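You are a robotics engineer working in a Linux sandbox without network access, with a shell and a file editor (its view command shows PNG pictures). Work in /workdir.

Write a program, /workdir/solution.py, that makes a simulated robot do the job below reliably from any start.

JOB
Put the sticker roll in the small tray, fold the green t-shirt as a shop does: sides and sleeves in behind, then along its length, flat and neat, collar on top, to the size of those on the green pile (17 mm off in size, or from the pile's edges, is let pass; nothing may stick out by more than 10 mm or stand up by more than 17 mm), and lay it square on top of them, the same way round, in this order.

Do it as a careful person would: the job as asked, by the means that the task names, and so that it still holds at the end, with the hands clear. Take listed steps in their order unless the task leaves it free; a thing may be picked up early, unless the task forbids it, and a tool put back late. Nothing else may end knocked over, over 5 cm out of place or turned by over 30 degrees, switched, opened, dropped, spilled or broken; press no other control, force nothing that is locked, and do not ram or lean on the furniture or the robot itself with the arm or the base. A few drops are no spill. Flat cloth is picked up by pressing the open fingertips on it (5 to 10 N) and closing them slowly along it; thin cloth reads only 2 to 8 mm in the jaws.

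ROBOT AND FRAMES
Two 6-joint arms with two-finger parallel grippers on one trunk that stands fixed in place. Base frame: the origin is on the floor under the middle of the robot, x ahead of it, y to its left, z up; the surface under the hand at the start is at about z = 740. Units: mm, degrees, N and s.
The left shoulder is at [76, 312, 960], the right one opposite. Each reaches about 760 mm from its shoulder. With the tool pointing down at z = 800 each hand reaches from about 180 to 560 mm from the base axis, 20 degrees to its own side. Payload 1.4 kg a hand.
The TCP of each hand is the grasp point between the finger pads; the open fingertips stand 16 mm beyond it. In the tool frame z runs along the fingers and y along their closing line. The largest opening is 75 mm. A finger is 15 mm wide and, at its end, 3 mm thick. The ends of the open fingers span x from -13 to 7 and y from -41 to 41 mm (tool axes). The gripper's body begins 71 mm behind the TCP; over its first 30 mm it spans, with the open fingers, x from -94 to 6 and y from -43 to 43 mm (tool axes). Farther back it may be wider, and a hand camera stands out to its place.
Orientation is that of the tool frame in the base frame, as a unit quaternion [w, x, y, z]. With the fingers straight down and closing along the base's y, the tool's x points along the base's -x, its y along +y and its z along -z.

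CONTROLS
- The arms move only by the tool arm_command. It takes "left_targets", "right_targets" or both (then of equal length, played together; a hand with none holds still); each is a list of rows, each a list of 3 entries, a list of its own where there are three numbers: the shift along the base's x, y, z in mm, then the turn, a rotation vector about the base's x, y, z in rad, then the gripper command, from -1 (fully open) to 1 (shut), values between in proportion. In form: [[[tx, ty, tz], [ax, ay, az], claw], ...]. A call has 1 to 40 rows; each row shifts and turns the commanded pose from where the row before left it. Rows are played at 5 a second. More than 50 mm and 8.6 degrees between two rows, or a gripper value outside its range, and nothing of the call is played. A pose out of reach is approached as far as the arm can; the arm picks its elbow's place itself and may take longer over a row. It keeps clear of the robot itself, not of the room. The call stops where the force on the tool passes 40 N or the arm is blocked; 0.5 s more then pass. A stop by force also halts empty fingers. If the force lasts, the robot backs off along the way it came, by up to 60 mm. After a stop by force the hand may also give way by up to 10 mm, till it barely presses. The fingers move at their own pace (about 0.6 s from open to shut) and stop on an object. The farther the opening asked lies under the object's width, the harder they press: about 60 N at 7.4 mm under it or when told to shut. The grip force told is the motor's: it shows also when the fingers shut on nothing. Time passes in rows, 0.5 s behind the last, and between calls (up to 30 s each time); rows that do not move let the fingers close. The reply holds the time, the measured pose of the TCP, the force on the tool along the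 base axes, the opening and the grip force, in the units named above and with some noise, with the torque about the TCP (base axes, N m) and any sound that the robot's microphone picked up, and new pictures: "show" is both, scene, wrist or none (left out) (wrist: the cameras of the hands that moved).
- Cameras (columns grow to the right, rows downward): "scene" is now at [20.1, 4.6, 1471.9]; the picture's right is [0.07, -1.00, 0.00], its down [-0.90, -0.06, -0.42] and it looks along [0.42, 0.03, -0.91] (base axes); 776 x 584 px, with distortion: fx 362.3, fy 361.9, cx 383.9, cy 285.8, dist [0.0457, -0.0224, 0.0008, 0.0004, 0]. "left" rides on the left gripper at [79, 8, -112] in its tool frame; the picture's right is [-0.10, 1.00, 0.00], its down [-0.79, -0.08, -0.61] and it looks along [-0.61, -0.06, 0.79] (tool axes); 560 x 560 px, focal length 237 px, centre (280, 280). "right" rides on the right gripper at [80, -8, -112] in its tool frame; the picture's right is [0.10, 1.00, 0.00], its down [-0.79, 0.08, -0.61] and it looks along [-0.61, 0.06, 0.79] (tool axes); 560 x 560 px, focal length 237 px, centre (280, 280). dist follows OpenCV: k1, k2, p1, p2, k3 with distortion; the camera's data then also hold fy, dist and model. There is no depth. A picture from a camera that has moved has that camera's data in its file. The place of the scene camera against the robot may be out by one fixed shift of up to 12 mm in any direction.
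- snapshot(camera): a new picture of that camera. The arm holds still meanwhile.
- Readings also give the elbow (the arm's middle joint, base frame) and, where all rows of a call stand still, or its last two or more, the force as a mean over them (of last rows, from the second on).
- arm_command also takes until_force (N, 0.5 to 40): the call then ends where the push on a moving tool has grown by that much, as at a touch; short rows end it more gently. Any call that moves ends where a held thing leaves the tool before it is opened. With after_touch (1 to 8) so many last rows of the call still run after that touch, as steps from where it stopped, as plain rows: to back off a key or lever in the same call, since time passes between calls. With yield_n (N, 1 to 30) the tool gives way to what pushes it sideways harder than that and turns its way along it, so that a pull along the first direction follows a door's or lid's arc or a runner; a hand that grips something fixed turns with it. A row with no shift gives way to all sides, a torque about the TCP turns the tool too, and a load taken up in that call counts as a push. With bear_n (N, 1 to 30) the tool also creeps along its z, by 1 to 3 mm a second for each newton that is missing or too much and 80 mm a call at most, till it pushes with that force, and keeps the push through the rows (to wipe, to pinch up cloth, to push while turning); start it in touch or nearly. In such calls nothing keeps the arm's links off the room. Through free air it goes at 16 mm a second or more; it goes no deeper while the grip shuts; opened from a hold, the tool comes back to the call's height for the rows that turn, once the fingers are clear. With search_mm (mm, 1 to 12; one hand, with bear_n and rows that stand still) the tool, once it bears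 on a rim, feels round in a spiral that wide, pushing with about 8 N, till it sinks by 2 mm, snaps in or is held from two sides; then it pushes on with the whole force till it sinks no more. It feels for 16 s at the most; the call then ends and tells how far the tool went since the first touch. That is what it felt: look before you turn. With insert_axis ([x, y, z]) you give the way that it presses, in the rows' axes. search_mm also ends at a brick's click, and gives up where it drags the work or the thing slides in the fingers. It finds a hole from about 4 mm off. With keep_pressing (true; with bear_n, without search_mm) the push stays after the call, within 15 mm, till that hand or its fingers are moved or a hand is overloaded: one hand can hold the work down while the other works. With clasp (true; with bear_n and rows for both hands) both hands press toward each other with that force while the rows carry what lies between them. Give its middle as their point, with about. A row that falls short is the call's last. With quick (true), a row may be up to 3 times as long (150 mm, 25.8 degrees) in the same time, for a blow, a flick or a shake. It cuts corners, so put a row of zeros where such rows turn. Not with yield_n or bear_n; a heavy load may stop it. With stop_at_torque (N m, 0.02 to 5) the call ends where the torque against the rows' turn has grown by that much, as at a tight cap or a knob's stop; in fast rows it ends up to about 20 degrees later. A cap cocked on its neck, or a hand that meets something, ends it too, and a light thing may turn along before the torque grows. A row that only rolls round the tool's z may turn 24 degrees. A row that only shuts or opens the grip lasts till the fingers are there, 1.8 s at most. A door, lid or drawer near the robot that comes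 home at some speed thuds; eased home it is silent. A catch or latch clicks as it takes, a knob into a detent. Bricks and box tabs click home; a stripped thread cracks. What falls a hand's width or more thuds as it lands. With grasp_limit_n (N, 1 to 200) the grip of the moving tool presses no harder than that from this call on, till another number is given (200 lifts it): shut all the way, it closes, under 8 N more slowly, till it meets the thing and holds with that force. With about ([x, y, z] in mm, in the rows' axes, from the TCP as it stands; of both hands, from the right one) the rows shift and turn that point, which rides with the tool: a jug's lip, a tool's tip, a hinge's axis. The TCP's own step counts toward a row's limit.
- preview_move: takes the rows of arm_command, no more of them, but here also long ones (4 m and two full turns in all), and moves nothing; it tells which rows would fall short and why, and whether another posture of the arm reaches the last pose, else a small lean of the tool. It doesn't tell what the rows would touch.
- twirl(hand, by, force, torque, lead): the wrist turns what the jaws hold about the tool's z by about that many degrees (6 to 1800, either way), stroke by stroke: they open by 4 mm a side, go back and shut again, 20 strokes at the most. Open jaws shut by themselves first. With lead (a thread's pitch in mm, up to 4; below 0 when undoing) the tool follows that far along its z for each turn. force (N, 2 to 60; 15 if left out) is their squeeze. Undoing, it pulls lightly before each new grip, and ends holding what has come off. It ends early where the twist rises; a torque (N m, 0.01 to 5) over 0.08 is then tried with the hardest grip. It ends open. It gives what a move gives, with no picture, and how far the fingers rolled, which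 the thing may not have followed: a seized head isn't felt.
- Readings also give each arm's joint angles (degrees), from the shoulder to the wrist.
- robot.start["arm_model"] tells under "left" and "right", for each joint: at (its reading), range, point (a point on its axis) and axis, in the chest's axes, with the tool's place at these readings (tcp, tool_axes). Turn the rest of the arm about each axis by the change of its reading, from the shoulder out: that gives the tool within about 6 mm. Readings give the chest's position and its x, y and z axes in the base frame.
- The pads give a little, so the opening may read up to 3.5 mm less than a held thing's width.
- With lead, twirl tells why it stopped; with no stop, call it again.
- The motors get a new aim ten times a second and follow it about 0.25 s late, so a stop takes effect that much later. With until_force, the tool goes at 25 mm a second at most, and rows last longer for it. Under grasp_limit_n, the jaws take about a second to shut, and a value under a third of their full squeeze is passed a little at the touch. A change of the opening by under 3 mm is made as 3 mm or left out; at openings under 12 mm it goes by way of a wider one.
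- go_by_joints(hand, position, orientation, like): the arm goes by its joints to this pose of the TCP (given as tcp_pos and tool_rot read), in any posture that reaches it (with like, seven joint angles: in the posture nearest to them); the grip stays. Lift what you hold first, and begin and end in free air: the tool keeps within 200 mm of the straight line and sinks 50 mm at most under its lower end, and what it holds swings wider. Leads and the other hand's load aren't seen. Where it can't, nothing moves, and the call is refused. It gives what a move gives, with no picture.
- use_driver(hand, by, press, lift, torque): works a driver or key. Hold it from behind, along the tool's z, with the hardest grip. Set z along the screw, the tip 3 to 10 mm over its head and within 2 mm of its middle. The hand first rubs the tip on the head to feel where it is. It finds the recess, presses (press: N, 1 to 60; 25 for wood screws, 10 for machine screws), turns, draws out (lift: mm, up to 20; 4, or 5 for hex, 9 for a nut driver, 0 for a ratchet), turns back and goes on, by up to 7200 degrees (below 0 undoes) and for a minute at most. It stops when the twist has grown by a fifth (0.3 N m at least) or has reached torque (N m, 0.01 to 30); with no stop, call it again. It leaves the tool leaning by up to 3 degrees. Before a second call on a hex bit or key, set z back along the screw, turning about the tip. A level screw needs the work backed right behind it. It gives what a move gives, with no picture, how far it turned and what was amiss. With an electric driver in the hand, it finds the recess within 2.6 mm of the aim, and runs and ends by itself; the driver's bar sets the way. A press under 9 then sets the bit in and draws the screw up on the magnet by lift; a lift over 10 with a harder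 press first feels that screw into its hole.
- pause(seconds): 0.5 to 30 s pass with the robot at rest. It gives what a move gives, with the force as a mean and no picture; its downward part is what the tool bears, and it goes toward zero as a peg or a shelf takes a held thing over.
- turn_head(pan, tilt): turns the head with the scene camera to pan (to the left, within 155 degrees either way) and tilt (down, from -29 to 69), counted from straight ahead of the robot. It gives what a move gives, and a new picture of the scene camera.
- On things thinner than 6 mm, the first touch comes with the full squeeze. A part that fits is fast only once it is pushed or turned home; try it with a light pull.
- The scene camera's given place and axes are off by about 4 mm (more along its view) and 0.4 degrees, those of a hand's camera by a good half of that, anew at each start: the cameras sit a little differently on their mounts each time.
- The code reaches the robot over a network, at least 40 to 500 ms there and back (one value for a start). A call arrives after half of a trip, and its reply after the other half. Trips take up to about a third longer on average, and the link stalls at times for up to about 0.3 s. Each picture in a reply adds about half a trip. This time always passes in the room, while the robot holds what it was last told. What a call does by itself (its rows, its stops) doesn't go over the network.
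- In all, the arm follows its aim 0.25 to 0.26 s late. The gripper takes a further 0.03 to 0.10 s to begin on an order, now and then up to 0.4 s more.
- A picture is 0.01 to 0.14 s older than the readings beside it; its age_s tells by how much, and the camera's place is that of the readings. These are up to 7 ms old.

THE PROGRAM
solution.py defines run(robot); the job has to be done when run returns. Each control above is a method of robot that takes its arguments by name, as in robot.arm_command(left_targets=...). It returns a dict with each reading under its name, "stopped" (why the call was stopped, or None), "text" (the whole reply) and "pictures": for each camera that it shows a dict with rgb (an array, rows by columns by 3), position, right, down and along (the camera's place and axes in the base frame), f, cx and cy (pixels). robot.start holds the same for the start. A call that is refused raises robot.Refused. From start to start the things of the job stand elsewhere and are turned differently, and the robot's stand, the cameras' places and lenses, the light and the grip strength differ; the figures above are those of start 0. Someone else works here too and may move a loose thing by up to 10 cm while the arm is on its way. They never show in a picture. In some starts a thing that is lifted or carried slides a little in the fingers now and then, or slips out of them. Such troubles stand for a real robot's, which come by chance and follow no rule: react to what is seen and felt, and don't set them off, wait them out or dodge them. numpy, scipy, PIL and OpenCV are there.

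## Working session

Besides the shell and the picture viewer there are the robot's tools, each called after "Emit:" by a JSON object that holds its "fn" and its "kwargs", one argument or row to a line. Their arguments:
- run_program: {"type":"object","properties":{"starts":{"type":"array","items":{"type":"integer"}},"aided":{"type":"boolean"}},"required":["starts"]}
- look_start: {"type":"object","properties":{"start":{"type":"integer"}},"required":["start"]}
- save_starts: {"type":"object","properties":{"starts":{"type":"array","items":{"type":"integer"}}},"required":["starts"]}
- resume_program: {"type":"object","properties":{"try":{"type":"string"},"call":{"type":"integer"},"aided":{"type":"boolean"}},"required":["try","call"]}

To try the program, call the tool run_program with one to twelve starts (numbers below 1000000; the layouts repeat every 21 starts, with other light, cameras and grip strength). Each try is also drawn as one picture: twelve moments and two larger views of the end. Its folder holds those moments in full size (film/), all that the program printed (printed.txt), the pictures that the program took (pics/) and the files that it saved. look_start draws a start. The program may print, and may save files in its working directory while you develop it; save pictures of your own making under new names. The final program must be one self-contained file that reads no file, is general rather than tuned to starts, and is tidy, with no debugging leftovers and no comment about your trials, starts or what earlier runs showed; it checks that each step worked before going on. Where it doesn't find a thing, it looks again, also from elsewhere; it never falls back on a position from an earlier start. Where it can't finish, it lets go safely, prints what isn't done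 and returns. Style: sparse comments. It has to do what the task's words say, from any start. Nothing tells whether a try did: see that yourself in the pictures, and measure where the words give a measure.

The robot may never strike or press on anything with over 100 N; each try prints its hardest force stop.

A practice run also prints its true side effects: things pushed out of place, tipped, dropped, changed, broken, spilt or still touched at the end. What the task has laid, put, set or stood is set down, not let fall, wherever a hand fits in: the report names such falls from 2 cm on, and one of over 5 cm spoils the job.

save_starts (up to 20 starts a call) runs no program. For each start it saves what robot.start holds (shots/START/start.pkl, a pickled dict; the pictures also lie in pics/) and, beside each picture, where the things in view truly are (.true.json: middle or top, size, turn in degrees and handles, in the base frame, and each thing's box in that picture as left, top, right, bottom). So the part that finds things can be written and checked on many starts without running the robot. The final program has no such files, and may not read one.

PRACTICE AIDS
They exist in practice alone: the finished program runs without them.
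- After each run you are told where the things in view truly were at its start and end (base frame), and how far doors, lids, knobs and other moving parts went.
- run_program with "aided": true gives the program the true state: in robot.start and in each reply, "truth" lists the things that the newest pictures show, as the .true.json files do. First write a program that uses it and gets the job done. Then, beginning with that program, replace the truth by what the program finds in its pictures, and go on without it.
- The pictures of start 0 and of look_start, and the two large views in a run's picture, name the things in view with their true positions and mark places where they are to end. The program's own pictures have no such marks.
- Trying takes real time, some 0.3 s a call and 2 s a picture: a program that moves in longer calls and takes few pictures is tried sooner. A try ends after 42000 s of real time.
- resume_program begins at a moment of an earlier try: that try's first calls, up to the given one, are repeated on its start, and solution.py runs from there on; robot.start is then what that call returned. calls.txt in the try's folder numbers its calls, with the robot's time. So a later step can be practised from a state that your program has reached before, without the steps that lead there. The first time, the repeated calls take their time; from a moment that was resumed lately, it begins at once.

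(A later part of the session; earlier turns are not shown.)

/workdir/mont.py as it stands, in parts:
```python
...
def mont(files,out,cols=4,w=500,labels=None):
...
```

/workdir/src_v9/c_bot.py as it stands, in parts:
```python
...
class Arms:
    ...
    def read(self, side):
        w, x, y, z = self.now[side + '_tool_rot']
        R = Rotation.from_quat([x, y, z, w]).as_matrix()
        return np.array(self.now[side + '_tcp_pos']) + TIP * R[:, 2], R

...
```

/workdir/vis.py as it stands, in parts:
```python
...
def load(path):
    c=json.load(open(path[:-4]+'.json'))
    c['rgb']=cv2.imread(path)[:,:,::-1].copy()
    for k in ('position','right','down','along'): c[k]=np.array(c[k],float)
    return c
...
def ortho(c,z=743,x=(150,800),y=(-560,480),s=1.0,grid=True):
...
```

Emit:
{"fn": "run_program", "kwargs": {
  "starts": [23,24,25,27,28,31,34,39,77,68,21,29],
  "aided": true
}}

```text
start 23: the program ran to its end; ended at 390 s after 301 calls; force stops 0; side effects: none; picture: runs/039_start23/film.png
truly, at the start (base frame, mm): sticker roll middle [323.0, 312.0, 754.0], turned 46.0 degrees; prize dish top [631.0, -318.0, 744.0], turned -166.0 degrees; green t-shirt middle [405.0, 5.0, 742.0], its own corners (two of the hem, then the upper outer ends) [[525.0, 264.0, 742.0], [198.0, 202.0, 742.0], [179.0, -155.0, 743.0], [675.0, -60.0, 743.0]], the middle of its top edge [443.0, -194.0, 742.0], 100% lying open; folded green t-shirt middle [423.0, -343.0, 771.0], turned -85.0 degrees; folded green t-shirt middle [421.0, -342.0, 750.0], turned -88.0 degrees; small tray middle [631.0, -318.0, 751.0], turned -166.0 degrees
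truly, at the end (base frame, mm): sticker roll middle [634.0, -319.0, 758.0], turned -33.0 degrees; prize dish top [631.0, -318.0, 744.0], turned -166.0 degrees; green t-shirt middle [399.0, -336.0, 793.0], its own corners (two of the hem, then the upper outer ends) [[494.0, -328.0, 792.0], [484.0, -386.0, 791.0], [461.0, -283.0, 796.0], [448.0, -389.0, 796.0]], the middle of its top edge [506.0, -362.0, 783.0], 27% lying open; folded green t-shirt middle [410.0, -339.0, 771.0], turned -96.0 degrees; folded green t-shirt middle [410.0, -342.0, 750.0], turned -96.0 degrees
Done.

start 24: the program ran to its end; ended at 349 s after 244 calls; force stops 0; side effects: none; picture: runs/039_start24/film.png
truly, at the start (base frame, mm): sticker roll middle [402.0, 421.0, 754.0], turned 55.0 degrees; prize dish top [621.0, -303.0, 744.0], turned 170.0 degrees; green t-shirt middle [415.0, 85.0, 742.0], its own corners (two of the hem, then the upper outer ends) [[553.0, 335.0, 742.0], [222.0, 295.0, 742.0], [178.0, -59.0, 743.0], [679.0, 1.0, 743.0]], the middle of its top edge [439.0, -116.0, 742.0], 100% lying open; folded green t-shirt middle [406.0, -259.0, 771.0], turned -86.0 degrees; folded green t-shirt middle [405.0, -256.0, 750.0], turned -89.0 degrees; small tray middle [621.0, -303.0, 751.0], turned 170.0 degrees
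truly, at the end (base frame, mm): sticker roll middle [620.0, -309.0, 758.0], turned -36.0 degrees; prize dish top [621.0, -303.0, 744.0], turned 170.0 degrees; green t-shirt middle [399.0, -258.0, 793.0], its own corners (two of the hem, then the upper outer ends) [[499.0, -202.0, 785.0], [489.0, -275.0, 790.0], [467.0, -222.0, 791.0], [454.0, -301.0, 795.0]], the middle of its top edge [505.0, -246.0, 783.0], 27% lying open; folded green t-shirt middle [403.0, -260.0, 771.0], turned -88.0 degrees; folded green t-shirt middle [403.0, -255.0, 750.0], turned -90.0 degrees
Done.

start 25: the program ran to its end; ended at 306 s after 259 calls; force stops 0; side effects: none; picture: runs/039_start25/film.png
truly, at the start (base frame, mm): sticker roll middle [425.0, 365.0, 754.0], turned 29.0 degrees; prize dish top [601.0, -327.0, 744.0], turned 173.0 degrees; green t-shirt middle [439.0, 47.0, 742.0], its own corners (two of the hem, then the upper outer ends) [[610.0, 276.0, 742.0], [277.0, 282.0, 742.0], [185.0, -63.0, 743.0], [690.0, -72.0, 743.0]], the middle of its top edge [436.0, -156.0, 742.0], 100% lying open; folded green t-shirt middle [386.0, -316.0, 771.0], turned -77.0 degrees; folded green t-shirt middle [384.0, -309.0, 750.0], turned -80.0 degrees; small tray middle [601.0, -327.0, 751.0], turned 173.0 degrees
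truly, at the end (base frame, mm): sticker roll middle [601.0, -324.0, 758.0], turned -62.0 degrees; prize dish top [601.0, -327.0, 744.0], turned 173.0 degrees; green t-shirt middle [375.0, -315.0, 793.0], its own corners (two of the hem, then the upper outer ends) [[469.0, -276.0, 788.0], [463.0, -332.0, 787.0], [427.0, -260.0, 795.0], [426.0, -344.0, 794.0]], the middle of its top edge [481.0, -285.0, 783.0], 28% lying open; folded green t-shirt middle [381.0, -311.0, 771.0], turned -76.0 degrees; folded green t-shirt middle [383.0, -306.0, 750.0], turned -81.0 degrees
Trying again: the roll slipped out of the fingers.
Done.

start 27: the program ran to its end; ended at 340 s after 265 calls; force stops 0; side effects: none; picture: runs/039_start27/film.png
truly, at the start (base frame, mm): sticker roll middle [437.0, 368.0, 754.0], turned -34.0 degrees; prize dish top [658.0, -340.0, 744.0], turned -178.0 degrees; green t-shirt middle [444.0, 16.0, 742.0], its own corners (two of the hem, then the upper outer ends) [[584.0, 264.0, 742.0], [253.0, 228.0, 742.0], [206.0, -126.0, 743.0], [707.0, -71.0, 743.0]], the middle of its top edge [466.0, -186.0, 742.0], 100% lying open; folded green t-shirt middle [451.0, -349.0, 771.0], turned -84.0 degrees; folded green t-shirt middle [451.0, -344.0, 750.0], turned -86.0 degrees
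truly, at the end (base frame, mm): sticker roll middle [655.0, -339.0, 758.0], turned -124.0 degrees; prize dish top [658.0, -340.0, 744.0], turned -178.0 degrees; green t-shirt middle [432.0, -342.0, 792.0], its own corners (two of the hem, then the upper outer ends) [[524.0, -304.0, 786.0], [516.0, -362.0, 789.0], [492.0, -291.0, 795.0], [483.0, -385.0, 795.0]], the middle of its top edge [544.0, -333.0, 783.0], 28% lying open; folded green t-shirt middle [442.0, -344.0, 771.0], turned -85.0 degrees; folded green t-shirt middle [445.0, -342.0, 750.0], turned -87.0 degrees
Done.

start 28: the program ran to its end; ended at 307 s after 261 calls; force stops 0; side effects: none; picture: runs/039_start28/film.png
truly, at the start (base frame, mm): sticker roll middle [441.0, 458.0, 754.0], turned 69.0 degrees; prize dish top [636.0, -193.0, 744.0], turned -175.0 degrees; green t-shirt middle [416.0, 119.0, 742.0], its own corners (two of the hem, then the upper outer ends) [[547.0, 372.0, 742.0], [217.0, 324.0, 742.0], [183.0, -31.0, 743.0], [682.0, 42.0, 743.0]], the middle of its top edge [445.0, -82.0, 742.0], 100% lying open; folded green t-shirt middle [423.0, -240.0, 771.0], turned -70.0 degrees; folded green t-shirt middle [421.0, -232.0, 750.0], turned -72.0 degrees; small tray middle [636.0, -193.0, 751.0], turned -175.0 degrees
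truly, at the end (base frame, mm): sticker roll middle [640.0, -196.0, 758.0], turned -5.0 degrees; prize dish top [636.0, -193.0, 744.0], turned -175.0 degrees; green t-shirt middle [411.0, -242.0, 793.0], its own corners (two of the hem, then the upper outer ends) [[485.0, -157.0, 787.0], [515.0, -233.0, 786.0], [446.0, -167.0, 795.0], [469.0, -276.0, 795.0]], the middle of its top edge [509.0, -212.0, 783.0], 26% lying open; folded green t-shirt middle [418.0, -244.0, 771.0], turned -69.0 degrees; folded green t-shirt middle [418.0, -236.0, 750.0], turned -72.0 degrees
Trying again: the roll slipped out of the fingers.
Done.

start 31: the program ran to its end; ended at 359 s after 303 calls; force stops 0; side effects: none; picture: runs/039_start31/film.png
truly, at the start (base frame, mm): sticker roll middle [374.0, 333.0, 754.0], turned -78.0 degrees; prize dish top [632.0, -282.0, 744.0], turned -170.0 degrees; green t-shirt middle [417.0, 49.0, 742.0], its own corners (two of the hem, then the upper outer ends) [[546.0, 304.0, 742.0], [217.0, 252.0, 742.0], [186.0, -104.0, 743.0], [685.0, -25.0, 743.0]], the middle of its top edge [449.0, -151.0, 742.0], 100% lying open; folded green t-shirt middle [428.0, -297.0, 771.0], turned -84.0 degrees; folded green t-shirt middle [426.0, -295.0, 750.0], turned -87.0 degrees; small tray middle [632.0, -282.0, 751.0], turned -170.0 degrees
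truly, at the end (base frame, mm): sticker roll middle [638.0, -286.0, 758.0], turned -157.0 degrees; prize dish top [632.0, -282.0, 744.0], turned -170.0 degrees; green t-shirt middle [409.0, -291.0, 793.0], its own corners (two of the hem, then the upper outer ends) [[501.0, -251.0, 786.0], [480.0, -313.0, 790.0], [470.0, -245.0, 792.0], [454.0, -337.0, 795.0]], the middle of its top edge [522.0, -274.0, 783.0], 27% lying open; folded green t-shirt middle [421.0, -288.0, 771.0], turned -84.0 degrees; folded green t-shirt middle [423.0, -287.0, 750.0], turned -85.0 degrees
Done.

start 34: the program ran to its end; ended at 422 s after 301 calls; force stops 0; side effects: none; picture: runs/039_start34/film.png
truly, at the start (base frame, mm): sticker roll middle [349.0, 299.0, 754.0], turned -109.0 degrees; prize dish top [639.0, -322.0, 744.0], turned -177.0 degrees; green t-shirt middle [421.0, 31.0, 742.0], its own corners (two of the hem, then the upper outer ends) [[559.0, 281.0, 742.0], [228.0, 241.0, 742.0], [184.0, -113.0, 743.0], [686.0, -53.0, 743.0]], the middle of its top edge [446.0, -171.0, 742.0], 100% lying open; folded green t-shirt middle [437.0, -323.0, 771.0], turned -86.0 degrees; folded green t-shirt middle [435.0, -319.0, 750.0], turned -89.0 degrees
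truly, at the end (base frame, mm): sticker roll middle [641.0, -321.0, 758.0], turned 177.0 degrees; prize dish top [639.0, -322.0, 744.0], turned -177.0 degrees; green t-shirt middle [423.0, -314.0, 793.0], its own corners (two of the hem, then the upper outer ends) [[510.0, -289.0, 792.0], [490.0, -352.0, 788.0], [494.0, -282.0, 792.0], [483.0, -343.0, 792.0]], the middle of its top edge [530.0, -315.0, 783.0], 27% lying open; folded green t-shirt middle [427.0, -321.0, 771.0], turned -92.0 degrees; folded green t-shirt middle [428.0, -323.0, 750.0], turned -92.0 degrees
Done.

start 39: the program ran to its end; ended at 426 s after 290 calls; force stops 0; side effects: none; picture: runs/039_start39/film.png
truly, at the start (base frame, mm): sticker roll middle [405.0, 351.0, 754.0], turned -90.0 degrees; prize dish top [640.0, -318.0, 744.0], turned -173.0 degrees; green t-shirt middle [412.0, 42.0, 742.0], its own corners (two of the hem, then the upper outer ends) [[540.0, 297.0, 742.0], [211.0, 245.0, 742.0], [181.0, -111.0, 743.0], [679.0, -32.0, 743.0]], the middle of its top edge [444.0, -158.0, 742.0], 100% lying open; folded green t-shirt middle [433.0, -318.0, 771.0], turned -79.0 degrees; folded green t-shirt middle [433.0, -311.0, 750.0], turned -81.0 degrees; small tray middle [640.0, -318.0, 751.0], turned -173.0 degrees
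truly, at the end (base frame, mm): sticker roll middle [643.0, -322.0, 758.0], turned -148.0 degrees; prize dish top [640.0, -318.0, 744.0], turned -173.0 degrees; green t-shirt middle [419.0, -319.0, 793.0], its own corners (two of the hem, then the upper outer ends) [[496.0, -252.0, 786.0], [503.0, -314.0, 793.0], [465.0, -258.0, 799.0], [477.0, -356.0, 795.0]], the middle of its top edge [523.0, -289.0, 783.0], 27% lying open; folded green t-shirt middle [430.0, -317.0, 771.0], turned -77.0 degrees; folded green t-shirt middle [431.0, -310.0, 750.0], turned -78.0 degrees
Trying again: the roll slipped out of the fingers.
Done.

start 77: the program ran to its end; ended at 408 s after 265 calls; force stops 0; side effects: none; picture: runs/039_start77/film.png
truly, at the start (base frame, mm): sticker roll middle [501.0, 201.0, 754.0], turned -74.0 degrees; green t-shirt middle [487.0, -137.0, 742.0], its own corners (two of the hem, then the upper outer ends) [[661.0, 90.0, 742.0], [328.0, 100.0, 742.0], [232.0, -244.0, 743.0], [736.0, -259.0, 743.0]], the middle of its top edge [481.0, -339.0, 742.0], 100% lying open; folded green t-shirt middle [446.0, -491.0, 771.0], turned -96.0 degrees; folded green t-shirt middle [445.0, -489.0, 750.0], turned -99.0 degrees
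truly, at the end (base frame, mm): sticker roll middle [656.0, -524.0, 758.0], turned -159.0 degrees; prize dish top [650.0, -519.0, 744.0], turned 174.0 degrees; green t-shirt middle [434.0, -490.0, 793.0], its own corners (two of the hem, then the upper outer ends) [[532.0, -496.0, 789.0], [521.0, -540.0, 786.0], [485.0, -430.0, 790.0], [485.0, -538.0, 802.0]], the middle of its top edge [540.0, -481.0, 790.0], 26% lying open; folded green t-shirt middle [443.0, -491.0, 771.0], turned -97.0 degrees; folded green t-shirt middle [444.0, -488.0, 750.0], turned -97.0 degrees
Done.

start 68: the program ran to its end; ended at 447 s after 303 calls; force stops 0; side effects: none; picture: runs/039_start68/film.png
truly, at the start (base frame, mm): sticker roll middle [315.0, 269.0, 754.0], turned -128.0 degrees; prize dish top [649.0, -321.0, 744.0], turned -179.0 degrees; green t-shirt middle [435.0, 8.0, 742.0], its own corners (two of the hem, then the upper outer ends) [[566.0, 261.0, 742.0], [237.0, 214.0, 742.0], [201.0, -141.0, 743.0], [701.0, -70.0, 743.0]], the middle of its top edge [463.0, -193.0, 742.0], 100% lying open; folded green t-shirt middle [443.0, -347.0, 771.0], turned -85.0 degrees; folded green t-shirt middle [441.0, -345.0, 750.0], turned -88.0 degrees
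truly, at the end (base frame, mm): sticker roll middle [655.0, -316.0, 758.0], turned 161.0 degrees; prize dish top [649.0, -321.0, 744.0], turned -179.0 degrees; green t-shirt middle [422.0, -342.0, 793.0], its own corners (two of the hem, then the upper outer ends) [[487.0, -302.0, 790.0], [503.0, -376.0, 789.0], [502.0, -326.0, 787.0], [501.0, -339.0, 792.0]], the middle of its top edge [529.0, -336.0, 783.0], 28% lying open; folded green t-shirt middle [431.0, -342.0, 771.0], turned -86.0 degrees; folded green t-shirt middle [433.0, -342.0, 750.0], turned -88.0 degrees
Done.

start 21: the program ran to its end; ended at 321 s after 265 calls; force stops 0; side effects: none; picture: runs/039_start21/film.png
truly, at the start (base frame, mm): sticker roll middle [529.0, 326.0, 754.0], turned 89.0 degrees; prize dish top [611.0, -279.0, 744.0], turned 167.0 degrees; green t-shirt middle [449.0, 52.0, 742.0], its own corners (two of the hem, then the upper outer ends) [[615.0, 283.0, 742.0], [282.0, 283.0, 742.0], [196.0, -63.0, 743.0], [701.0, -63.0, 743.0]], the middle of its top edge [448.0, -151.0, 742.0], 100% lying open; folded green t-shirt middle [395.0, -293.0, 771.0], turned -88.0 degrees; folded green t-shirt middle [396.0, -287.0, 750.0], turned -91.0 degrees; small tray middle [611.0, -279.0, 751.0], turned 167.0 degrees
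truly, at the end (base frame, mm): sticker roll middle [616.0, -275.0, 758.0], turned 11.0 degrees; prize dish top [611.0, -279.0, 744.0], turned 167.0 degrees; green t-shirt middle [383.0, -290.0, 792.0], its own corners (two of the hem, then the upper outer ends) [[474.0, -247.0, 784.0], [472.0, -310.0, 791.0], [435.0, -226.0, 793.0], [438.0, -333.0, 795.0]], the middle of its top edge [497.0, -290.0, 791.0], 27% lying open; folded green t-shirt middle [390.0, -292.0, 771.0], turned -89.0 degrees; folded green t-shirt middle [395.0, -285.0, 750.0], turned -89.0 degrees
Done.

start 29: the program ran to its end; ended at 518 s after 307 calls; force stops 0; side effects: none; picture: runs/039_start29/film.png
truly, at the start (base frame, mm): sticker roll middle [394.0, 363.0, 754.0], turned -121.0 degrees; prize dish top [657.0, -303.0, 744.0], turned -180.0 degrees; green t-shirt middle [455.0, 59.0, 742.0], its own corners (two of the hem, then the upper outer ends) [[603.0, 303.0, 742.0], [271.0, 277.0, 742.0], [212.0, -75.0, 743.0], [715.0, -36.0, 743.0]], the middle of its top edge [470.0, -143.0, 742.0], 100% lying open; folded green t-shirt middle [450.0, -291.0, 771.0], turned -91.0 degrees; folded green t-shirt middle [448.0, -290.0, 750.0], turned -94.0 degrees
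truly, at the end (base frame, mm): sticker roll middle [660.0, -300.0, 758.0], turned 148.0 degrees; prize dish top [657.0, -303.0, 744.0], turned -180.0 degrees; green t-shirt middle [434.0, -292.0, 793.0], its own corners (two of the hem, then the upper outer ends) [[526.0, -213.0, 786.0], [510.0, -306.0, 796.0], [486.0, -248.0, 797.0], [491.0, -320.0, 803.0]], the middle of its top edge [533.0, -272.0, 785.0], 28% lying open; folded green t-shirt middle [448.0, -284.0, 771.0], turned -85.0 degrees; folded green t-shirt middle [452.0, -279.0, 750.0], turned -87.0 degrees
Done.
```

```bash
cd /workdir; python3 sum.py 039 fsh | cut -c1-200; python3 pk.py 039 end_f,end_s
```

```text
21  a 3.8/3.0 b 4.2/3.8 w[168,167,170,172,182] sp-5 own[21,-13,70,-37] 
  c 5.3/6.8 d 6.5/6.8 d 7.2/7.2 LAY 3 0 W181 
   f top816 [[-103,-88],[-108,75],[97,-91],[93,91]] W182 hem[42,-20] sl[65,-43] n[108,-3] 
   s top812 [[-104,-88],[-109,75],[96,-91],[92,92]] W183 hem[42,-21] sl[64,-43] n[106,-2] SQUARE [ 2.  2. -3. -6.] 
   h top812 [[-102,-89],[-110,74],[97,-90],[92,93]] W183 hem[44,-19] sl[65,-42] n[107,0]
23  a 4.0/4.0 b 3.2/3.6 w[169,161,166,168,182] sp-4 own[20,-23,72,-45] 
  c 7.2/6.0 d 7.2/7.2 d 7.6/7.2 LAY -5 -5 W194 
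   f top811 [[-120,-66],[-98,95],[78,-100],[95,92]] W192 hem[20,-40] sl[62,-45] n[98,-13] 
   s top810 [[-120,-67],[-100,95],[81,-97],[93,94]] W191 hem[22,-38] sl[62,-44] n[99,-11] SQUARE [7. 1. 5. 9.] 
   s top814 [[-121,-66],[-98,95],[84,-94],[95,91]] W185 hem[21,-38] sl[62,-45] n[97,-13] SQUARE [7. 0. 6. 9.] 
   h top813 [[-121,-67],[-99,94],[83,-95],[94,91]] W186 hem[20,-39] sl[61,-46] n[98,-13]
24  a 4.1/3.5 b 3.8/3.8 w[169,169,172,176,189] sp3 own[12,-30,49,-52] 
  c 6.2/6.2 d 7.0/7.3 d 7.6/7.6 LAY -6 2 W201 LAY 7 2 W203 
   f top812 [[-92,-93],[-102,79],[88,-106],[91,106]] W212 hem[55,-18] sl[36,-43] n[104,11] 
   s top813 [[-93,-93],[-102,80],[91,-95],[89,103]] W198 hem[55,-18] sl[36,-43] n[102,10] SQUARE [-7.  3.  7.  1.]
25  a 4.1/3.3 b 3.7/3.7 w[175,174,174,175,182] sp-2 own[19,-39,44,-55] 
  c 6.7/5.9 d 6.7/6.7 d 7.0/6.7 LAY 1 -6 W201 
   f top813 [[-109,-88],[-95,92],[90,-104],[93,92]] W196 hem[12,-40] sl[39,-44] n[104,0] 
   s top809 [[-110,-88],[-97,92],[88,-100],[92,91]] W191 hem[13,-40] sl[38,-43] n[103,1] SQUARE [-4.  4.  2.  6.]
27  a 4.0/3.8 b 3.6/4.0 w[168,168,170,171,180] sp4 own[10,-24,50,-55] 
  c 6.8/6.8 d 6.8/6.8 d 7.0/7.2 LAY -1 1 W202 
   f top810 [[-113,-77],[-108,88],[86,-97],[95,100]] W197 hem[33,-24] sl[49,-44] n[102,2] 
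   s top807 [[-114,-76],[-109,88],[78,-100],[94,96]] W196 hem[33,-24] sl[49,-45] n[101,3] SQUARE [-1. -1. -4.  5.] 
   h top807 [[-114,-75],[-108,90],[79,-100],[96,96]] W196 hem[33,-24] sl[48,-44] n[103,2]
28  a 3.8/4.3 b 3.8/3.8 w[170,166,166,169,179] sp-1 own[30,-11,82,-37] 
  c 6.4/6.4 d 6.7/7.0 d 7.5/7.2 LAY -3 -7 W189 
   f top810 [[-104,-77],[-103,83],[87,-99],[89,95]] W194 hem[59,-25] sl[62,-48] n[97,-4] 
   s top810 [[-105,-78],[-103,82],[92,-91],[89,93]] W184 hem[57,-24] sl[62,-48] n[96,-3] SQUARE [-6. -9.  3. -6.]
29  a 4.0/2.9 b 3.5/3.5 w[175,176,174,174,183] sp-6 own[32,-31,49,-56] 
  c 7.0/6.6 d 6.8/6.8 d 7.3/6.6 LAY -1 13 W190 LAY 6 4 W191 
   f top813 [[-107,-108],[-116,74],[94,-91],[74,105]] W196 hem[66,-26] sl[33,-37] n[92,10] 
   s top812 [[-107,-109],[-118,73],[98,-86],[71,103]] W189 hem[68,-25] sl[34,-38] n[84,8] SQUARE [  1. -13.   8.   5.] 
   s top813 [[-108,-109],[-117,74],[96,-87],[75,99]] W186 hem[64,-28] sl[33,-39] n[85,5] SQUARE [  2. -10.   9.   2.] 
   h top813 [[-108,-109],[-117,73],[97,-87],[74,100]] W187 hem[64,-27] sl[33,-40] n[86,5]
31  a 3.4/3.4 b 3.7/3.4 w[165,165,168,170,190] sp7 own[19,-16,49,-51] 
  c 6.8/7.4 d 6.8/7.1 d 7.1/8.1 LAY 10 -6 W194 
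   f top813 [[-108,-87],[-107,84],[84,-101],[95,94]] W195 hem[30,-32] sl[39,-51] n[100,3] 
   s top813 [[-108,-87],[-107,83],[84,-98],[95,94]] W192 hem[30,-31] sl[39,-52] n[102,4] SQUARE [ 0. -0.  7.  3.] 
   s top816 [[-109,-86],[-107,84],[84,-97],[96,90]] W187 hem[28,-32] sl[37,-53] n[101,3] SQUARE [ 0. -1.  5. -2.] 
   h top816 [[-108,-87],[-107,83],[85,-96],[96,90]] W186 hem[28,-31] sl[38,-52] n[102,3]
34  a 4.2/3.8 b 3.6/3.4 w[163,166,168,174,188] sp2 own[11,-15,52,-32] 
  c 5.3/6.5 d 7.0/7.2 d 8.6/8.7 LAY 5 9 W211 
   f top813 [[-107,-74],[-99,87],[90,-99],[93,116]] W215 hem[35,-28] sl[42,-17] n[105,11] 
   s top812 [[-107,-74],[-99,85],[91,-95],[93,110]] W205 hem[35,-28] sl[42,-20] n[102,10] SQUARE [-7.  1.  5.  9.] 
   s top815 [[-107,-74],[-97,87],[90,-93],[98,99]] W192 hem[33,-30] sl[40,-21] n[103,7] SQUARE [-7.  0.  6.  2.] 
   h top815 [[-107,-75],[-99,87],[91,-91],[97,101]] W192 hem[35,-29] sl[41,-20] n[103,10]
39  a 3.3/3.7 b 4.0/3.7 w[169,166,164,168,177] sp-2 own[23,-15,65,-52] 
  c 7.0/5.9 d 6.4/6.6 d 7.3/6.8 LAY 0 -10 W201 LAY 7 0 W202 
   f top812 [[-100,-91],[-111,76],[90,-93],[82,102]] W195 hem[52,-16] sl[51,-48] n[96,8] 
   s top811 [[-102,-90],[-112,76],[89,-93],[82,98]] W191 hem[48,-14] sl[50,-48] n[96,6] SQUARE [-2. -7. -4.  6.] 
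   h top811 [[-100,-91],[-112,75],[90,-93],[82,98]] W191 hem[48,-13] sl[50,-49] n[97,6]
68  a 4.2/3.9 b 3.4/3.9 w[170,168,170,179,197] sp-7 own[11,-29,40,-36] 
  c 4.7/6.8 d 6.8/6.8 d 7.3/7.0 LAY 7 6 W230 
   f top812 [[-102,-88],[-105,87],[82,-106],[80,118]] W224 hem[39,-35] sl[15,3] n[101,2] 
   s top813 [[-104,-89],[-105,86],[75,-109],[74,110]] W219 hem[37,-37] sl[13,0] n[99,-1] SQUARE [ 1. -4.  4. 18.] 
   s top819 [[-106,-89],[-103,88],[80,-105],[87,90]] W195 hem[36,-40] sl[11,-3] n[97,-2] SQUARE [ 0. -5.  4.  4.] 
   h top819 [[-105,-90],[-103,87],[82,-105],[93,85]] W190 hem[36,-39] sl[11,-2] n[98,-1]
77  a 3.9/3.2 b 3.0/3.7 w[168,162,164,167,182] sp0 own[22,-15,66,-45] 
  c 6.7/6.4 d 7.1/6.9 d 8.5/7.8 LAY 6 6 W186 
   f top815 [[-103,-85],[-106,74],[95,-75],[75,115]] W190 hem[5,-39] sl[66,-42] n[95,22] 
   s top812 [[-105,-86],[-105,72],[94,-79],[78,104]] W183 hem[4,-40] sl[64,-42] n[95,20] SQUARE [-3. -6. -3. 11.] 
   h top812 [[-104,-86],[-106,73],[98,-74],[78,105]] W179 hem[6,-39] sl[66,-42] n[95,22]
```

View /workdir/pics/m3.png

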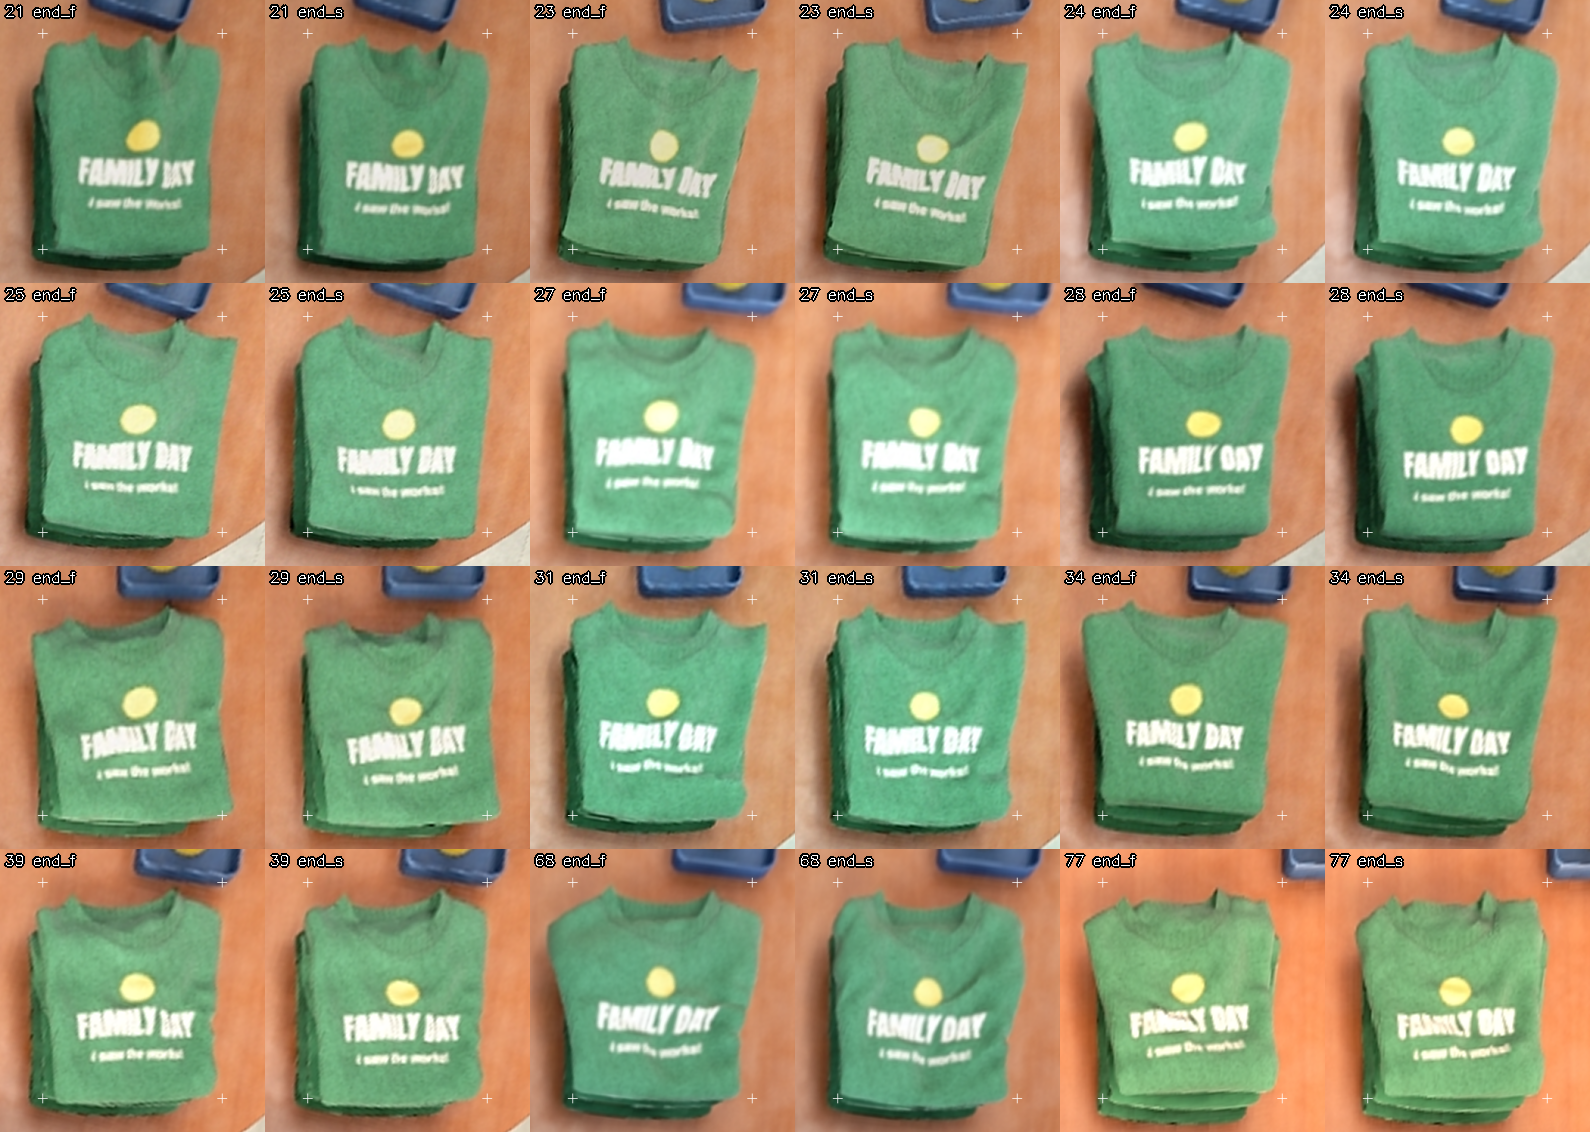

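```bash
cd /workdir; python3 - <<'EOF'
import json,glob
f=glob.glob('shots/0/pics/*scene*.true.json')[0]
T=json.load(open(f))
T=T if isinstance(T,list) else T.get('things',T)
for t in T:
    if 'green' in t['name']: print(t)
EOF
cat > t56.py <<'EOF'
import sys,glob,re,ast,numpy as np
for n in sys.argv[1:]:
  A=[]
  for d in sorted(glob.glob('runs/%s_*'%n),key=lambda d:int(re.findall(r'\d+',d)[-1])):
    try: T=re.sub(r'np\.float64\(([^)]*)\)',r'\1',open(d+'/log.txt').read())
    except OSError: continue
    S=[l for l in T.split('\n') if l.startswith('STRIP strip')]; E=[l for l in T.split('\n') if l.startswith('END top')]
    if not S or not E: continue
    l=S[-1]; e=ast.literal_eval(l[l.index('[['):l.index(']]')+2]); w=[b-a for a,b in e]
    C=[np.array(ast.literal_eval(l[l.index('[['):l.index(']]')+2])) for l in (E[0],E[-1])]
    neck=ast.literal_eval(re.findall(r'neck (\[.*?\])',E[-1])[0])
    A.append(w+[C[0][3,1]-C[0][2,1],C[1][3,1]-C[1][2,1],C[1][1,1]-C[1][0,1],C[1][:2,1].mean(),C[1][2:,1].mean(),C[1][1,0]-C[1][0,0],C[1][:2,0].min(),neck[0]+14,neck[0]+14-C[1][:2,0].min(),float(E[-1].split()[2])])
  A=np.array(A); np.set_printoptions(linewidth=200,suppress=True)
  if len(A): print(n,len(A),'strip5 W0 W1 Wnear cnear cfar skew near far len top\n',A.mean(0).round(1),'\n',A.std(0).round(1),'\n',A.min(0),'\n',A.max(0))
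EOF
python3 t56.py 031 032 033 034 035 036 039; for n in 030 031 032 033 034; do grep -h PARAM runs/${n}_*/log.txt | cut -d' ' -f3- | sort | uniq -c | head -6; done; grep -n "^P = \|^P=" -A3 src_v7/*.py src_v8/*.py src_v6/*.py | cut -c1-300
```

```text
{'name': 'green t-shirt', 'centre': [449.0, 51.0, 742.0], 'corners': [[196.0, -63.0, 743.0], [701.0, -63.0, 743.0], [615.0, 283.0, 742.0], [282.0, 283.0, 742.0]], 'top_z': 748.0, 'own_corners': [[615.0, 283.0, 742.0], [282.0, 283.0, 742.0], [196.0, -63.0, 743.0], [701.0, -63.0, 743.0]], 'lies_open': 1.0, 'neck': [448.0, -151.0, 742.0], 'box': [259, 165, 470, 363]}
{'name': 'folded green t-shirt', 'centre': [395.0, -293.0, 771.0], 'size': [189.0, 229.0, 21.0], 'yaw': -88.0, 'tilt': 0, 'foot_top_z': [761.0, 782.0], 'box': [487, 230, 583, 323]}
{'name': 'folded green t-shirt', 'centre': [396.0, -287.0, 750.0], 'size': [189.0, 229.0, 21.0], 'yaw': -91.0, 'tilt': 0, 'foot_top_z': [738.0, 762.0], 'box': [483, 241, 574, 330]}
031 12 strip5 W0 W1 Wnear cnear cfar skew near far len top
 [ 174.3  170.8  169.2  168.   171.9  185.4  193.2  168.3    0.4    0.6    1.4 -106.1  114.4  220.5  814.7] 
 [ 2.4  4.4  5.4  6.5  6.4 19.7 17.9 10.   5.2  4.6  6.7  7.5  3.2  8.3  4.2] 
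 [ 170.  166.  162.  158.  159.  156.  171.  154.   -8.   -5.  -10. -117.  109.  204.  808.] 
 [179.  181.  179.  180.  186.  224.  226.  190.   10.5   7.   13.  -95.  121.  231.  823. ]
033 12 strip5 W0 W1 Wnear cnear cfar skew near far len top
 [ 167.2  163.7  161.1  160.6  167.3  180.1  185.2  156.8    1.    10.     5.6 -108.8  115.4  224.2  812.8] 
 [ 5.3  3.4  4.1  4.5  4.9  9.  11.   8.6 24.4  9.  15.8  9.1  3.5  6.3  3.1] 
 [ 161.   155.   152.   154.   158.   165.   165.   133.   -51.5   -2.5  -22.  -129.   108.   214.   809. ] 
 [180.  169.  167.  167.  174.  194.  203.  168.   49.5  27.5  33.  -93.  122.  237.  820. ]
034 12 strip5 W0 W1 Wnear cnear cfar skew near far len top
 [ 168.2  166.7  167.4  169.1  178.7  191.7  195.   167.5   -1.3    2.4    1.8 -106.8  115.8  222.6  813.2] 
 [ 5.   4.1  5.4  5.   4.3 14.4 13.3  6.8  6.7  4.7  9.2  4.2  3.2  4.1  2.9] 
 [ 159.   161.   158.   161.   171.   168.   171.   157.    -9.5   -2.5   -9.  -118.   109.   217.   809. ] 
 [ 179.   177.   179.   179.   186.   215.   215.   181.    11.5   15.    20.  -102.   120.   233.   821. ]
035 12 strip5 W0 W1 Wnear cnear cfar skew near far len top
 [ 170.5  168.8  170.7  172.9  181.8  195.   190.7  169.3   -1.     0.7    4.6 -109.8  115.8  225.6  811.8] 
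 [ 7.5  6.7  4.6  3.9  4.7 12.4  8.8  6.5  6.8  4.5  9.6  2.5  2.6  4.6  2.7] 
 [ 160.   157.   161.   165.   173.   166.   171.   160.   -11.5   -5.    -8.  -115.   111.   218.   808. ] 
 [ 189.   186.   180.   181.   189.   223.   204.   180.     9.5   10.5   27.  -107.   121.   236.   816. ]
036 12 strip5 W0 W1 Wnear cnear cfar skew near far len top
 [ 174.5  173.2  172.8  174.9  182.8  196.5  195.2  170.5   -1.7    1.8   -2.9 -110.5  113.9  224.4  812.2] 
 [ 3.5  2.4  2.9  3.8  4.5  7.9  6.2  5.9  6.4  3.5 11.6  4.8  4.1  6.9  2.2] 
 [ 166.   169.   168.   167.   174.   177.   187.   162.    -8.5   -4.   -26.  -119.   109.   214.   807. ] 
 [ 179.   178.   179.   181.   190.   211.   209.   182.    11.5    8.    20.  -104.   121.   236.   815. ]
039 12 strip5 W0 W1 Wnear cnear cfar skew near far len top
 [ 169.1  167.3  168.8  171.9  184.2  194.4  188.6  168.2   -1.6    1.2    1.2 -109.8  113.2  222.9  812.5] 
 [ 3.3  4.1  3.3  3.6  5.4 14.3  5.2  7.7  8.1  6.1  9.7  5.3  5.2  6.3  3.1] 
 [ 163.  161.  164.  167.  177.  172.  179.  159.  -18.  -10.  -12. -121.  100.  215.  807.] 
 [ 175.   176.   174.   179.   197.   223.   198.   182.    13.5   15.5   22.  -102.   121.   233.   819. ]
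      3 {'open': 34, 'skew': 5}
      3 {'open': 34, 'skew': 8}
      3 {'open': 42, 'skew': 5}
      3 {'open': 42, 'skew': 8}
      4 {'apart': 36, 'tent': 46, 'rim': 34}
      4 {'apart': 36}
      4 {'apart': 42, 'bias': 7}
      1 {'path': 'A', 'trace': False}
      1 {'path': 'A', 'trace': True}
      4 {'path': 'B', 'trace': False}
      1 {'path': 'B', 'trace': True}
      3 {'path': 'E', 'trace': False}
      2 {'path': 'E', 'trace': True}
      4 {'shoulder': 169, 'first_top': 89}
      4 {'tent': (34, 34), 'tuft': 76}
      4 {'tent': (34, 48), 'tuft': 78}
      3 {'third': 44, 'back': 0}
      3 {'third': 44, 'back': 1}
      3 {'third': 54, 'back': 0}
      3 {'third': 54, 'back': 1}
src_v7/d_cloth.py:5:P = dict(hem=172, shoulder=175, flare=0, skew=5, apart=48, lean=dict(left=44, right=22), far_lean=32, lay_roll=45, lay_z=18, lay_open=28,
src_v7/d_cloth.py-6-         taut=0, cant=0, tuft=62, collar=230, dry=0, pat=8, cants=None)
src_v7/d_cloth.py-7-PINCH_FORCE = 10.0
src_v7/d_cloth.py-8-
--
src_v8/d_cloth.py:5:P = dict(open=40, first_hem=90, hem=170, shoulder=175, skew=7, apart=44, lean=dict(left=44, right=22), far_lean=32, lay_roll=45, lay_z=18, lay_open=28,
src_v8/d_cloth.py-6-         tuft=62, collar=230, pat=8, stretch=4, bias=0, rim=26, tent=(34,), first_top=92, trace=0,
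src_v8/d_cloth.py-7-         down1=((288, 255, 0), (250, 191, 6), (205, 138, 12), (130, 72, 25), (62, 28, 25), (15, 13, 25)),
src_v8/d_cloth.py-8-         down2=((148, 130, 15), (88, 80, 15), (38, 39, 15), (7, 13, 15)))
--
src_v6/d_cloth.py:5:P = dict(open=34, force=10, rows=8, rel_roll=25, far_roll=15, rel_z=13, rel_open=30, over2=8, mid_open=60, mid_force=10, inset=30, lean1=15, in1=280,
src_v6/d_cloth.py-6-         lay_roll=50, far_lean=25, lay_z=18, lay_open=35, lay_drag=8, collar=230, width=186, high1=345, drag1=25, in2=190, high2=175, dry=0,
src_v6/d_cloth.py-7-         taut=4, mid_taut=0, lean=34, h0=0, hem_in=24, top_in=28, hem_low=0, tuft=60, inset2=48, tent=30, z2=0, alternate=1, re_open=72, re_force=2, cant=0, retreat=0, skew=0)
src_v6/d_cloth.py-8-
```

```bash
cd /workdir; grep -n "P\['shoulder'\]\|P\['first_top'\]\|top_at" src_v8/d_cloth.py src_v7/d_cloth.py | cut -c1-260; grep -h "STRIP one" runs/039_*/log.txt runs/036_*/log.txt| cut -c1-220; python3 - <<'EOF'
import glob,re
from vis import *
from mont import mont
ims=[];lab=[]
for d in sorted(glob.glob('runs/039_*')):
    ims.append(ortho(load(d+'/mapc.png'),748,x=(200,720),y=(-150,160),grid=False)); lab.append(d[-2:])
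mont(ims,'pics/m3.png',6,265,lab)
EOF
```

```text
src_v8/d_cloth.py:76:    places = {hem: shirt.point(24, t_hem), top: shirt.point(shirt.top_at(t_top) - 17, t_top)}
src_v8/d_cloth.py:134:    fold_side(arms, shirt, -1, -P['first_hem'], -P['first_top'], (hem - 97 * way(98), 8))
src_v8/d_cloth.py:143:    fold_side(arms, shirt, 1, shirt.edge_at(40, -1) + P['hem'], shirt.edge_at(370, -1) + P['shoulder'] + 9)
src_v7/d_cloth.py:74:    places = {hem: shirt.point(24, t_hem), top: shirt.point(shirt.top_at(t_top) - 17, t_top)}
src_v7/d_cloth.py:129:    fold_side(arms, shirt, -1, -P['hem'] / 2, -7 - P['shoulder'] / 2, (hem - 97 * way(98), 8))
src_v7/d_cloth.py:138:    fold_side(arms, shirt, 1, shirt.edge_at(40, -1) + P['hem'], shirt.edge_at(370, -1) + P['shoulder'] + 9)
STRIP one at [453, 37] 11 [[-127, 125], [-126, 126], [-126, 126], [-126, 158], [-127, 136]] spot [332, -38] len 450 own [[-5, 130], [-2, -58], [345, 26], [328, 161]] neck [424, -29] top 773.0
STRIP one at [445, 37] 9 [[-130, 124], [-124, 125], [-125, 125], [-127, 182], [-131, 144]] spot [331, -39] len 449 own [[3, 120], [12, -68], [360, 13], [338, 181]] neck [431, -39] top 765.0
STRIP one at [453, 32] 8 [[-132, 126], [-126, 126], [-126, 126], [-129, 187], [-130, 146]] spot [335, -34] len 450 own [[-6, 123], [6, -66], [355, 8], [310, 169]] neck [427, -30] top 766.0
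STRIP one at [454, 39] 9 [[-125, 123], [-124, 125], [-126, 126], [-128, 178], [-132, 155]] spot [334, -36] len 447 own [[-10, 112], [4, -72], [355, -3], [318, 155]] neck [426, -42] top 767.0
STRIP one at [457, 38] 11 [[-128, 127], [-127, 127], [-127, 127], [-130, 174], [-136, 143]] spot [330, -37] len 443 own [[-6, 118], [8, -68], [358, -3], [323, 154]] neck [426, -44] top 769.0
STRIP one at [445, 39] 11 [[-125, 125], [-125, 125], [-126, 126], [-130, 187], [-135, 148]] spot [339, -40] len 449 own [[-3, 128], [11, -59], [358, 23], [319, 178]] neck [430, -30] top 763.0
STRIP one at [445, 34] 10 [[-122, 121], [-123, 123], [-126, 126], [-129, 181], [-134, 138]] spot [334, -37] len 447 own [[-6, 113], [10, -63], [362, 1], [321, 163]] neck [428, -37] top 765.0
STRIP one at [461, 27] 7 [[-129, 125], [-124, 126], [-127, 127], [-129, 196], [-132, 136]] spot [333, -34] len 445 own [[-7, 123], [6, -64], [358, 2], [312, 191]] neck [425, -30] top 766.0
STRIP one at [447, 34] 10 [[-129, 126], [-126, 127], [-127, 127], [-130, 169], [-135, 148]] spot [329, -36] len 439 own [[2, 124], [17, -64], [364, 0], [330, 157]] neck [432, -37] top 769.0
STRIP one at [458, 36] 8 [[-131, 127], [-127, 127], [-126, 126], [-127, 191], [-132, 153]] spot [333, -32] len 443 own [[-6, 128], [4, -60], [354, 10], [315, 167]] neck [428, -30] top 766.0
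STRIP one at [447, 44] 12 [[-130, 127], [-126, 126], [-126, 127], [-131, 168], [-135, 142]] spot [331, -38] len 445 own [[-9, 121], [2, -68], [352, -2], [315, 139]] neck [420, -44] top 769.0
STRIP one at [489, -7] 11 [[-128, 125], [-126, 127], [-128, 127], [-128, 181], [-131, 152]] spot [331, -37] len 441 own [[-12, 125], [-9, -55], [335, 17], [306, 174]] neck [410, -29] top 765.0
STRIP one at [456, 43] 12 [[-124, 121], [-125, 126], [-129, 127], [-134, 169], [-139, 135]] spot [330, -41] len 446 own [[-16, 117], [-4, -57], [343, 3], [313, 154]] neck [412, -38] top 771.0
STRIP one at [452, 40] 11 [[-128, 125], [-126, 126], [-128, 127], [-133, 175], [-135, 147]] spot [330, -36] len 445 own [[-14, 129], [1, -55], [344, 4], [309, 166]] neck [414, -28] top 769.0
STRIP one at [448, 42] 12 [[-128, 125], [-124, 125], [-127, 125], [-131, 183], [-135, 147]] spot [332, -37] len 448 own [[-9, 119], [2, -67], [350, -6], [307, 159]] neck [421, -38] top 767.0
STRIP one at [447, 39] 9 [[-130, 124], [-125, 127], [-129, 128], [-133, 171], [-134, 151]] spot [331, -33] len 440 own [[-2, 121], [11, -72], [366, -8], [324, 142]] neck [434, -35] top 770.0
STRIP one at [444, 38] 11 [[-128, 123], [-124, 125], [-127, 126], [-134, 169], [-140, 155]] spot [334, -39] len 446 own [[2, 118], [13, -69], [361, -14], [336, 149]] neck [433, -46] top 767.0
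STRIP one at [451, 38] 11 [[-125, 124], [-125, 125], [-127, 126], [-128, 148], [-133, 142]] spot [334, -33] len 446 own [[0, 122], [9, -64], [360, 11], [333, 143]] neck [431, -34] top 767.0
STRIP one at [447, 43] 11 [[-130, 126], [-125, 126], [-127, 127], [-129, 184], [-134, 149]] spot [331, -36] len 447 own [[-2, 118], [8, -71], [360, -2], [327, 172]] neck [429, -38] top 767.0
STRIP one at [475, 2] 10 [[-126, 115], [-126, 126], [-128, 127], [-130, 141], [-136, 138]] spot [330, -36] len 445 own [[6, 113], [-6, -59], [345, 9], [318, 129]] neck [413, -33] top 765.0
STRIP one at [456, 36] 9 [[-130, 129], [-130, 130], [-131, 130], [-130, 196], [-129, 139]] spot [327, -33] len 440 own [[-9, 122], [-2, -81], [337, 3], [318, 194]] neck [420, -30] top 764.0
STRIP one at [451, 33] 10 [[-123, 121], [-125, 125], [-128, 128], [-131, 193], [-134, 160]] spot [338, -37] len 442 own [[-2, 113], [20, -60], [368, -7], [318, 175]] neck [428, -35] top 761.0
STRIP one at [452, 37] 9 [[-125, 124], [-124, 124], [-126, 125], [-129, 191], [-134, 148]] spot [333, -37] len 449 own [[0, 118], [9, -66], [358, 5], [320, 183]] neck [431, -36] top 764.0
STRIP one at [440, 37] 9 [[-130, 126], [-126, 127], [-128, 129], [-132, 187], [-139, 157]] spot [334, -36] len 444 own [[-13, 119], [0, -78], [343, -1], [308, 154]] neck [416, -39] top 762.0
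```

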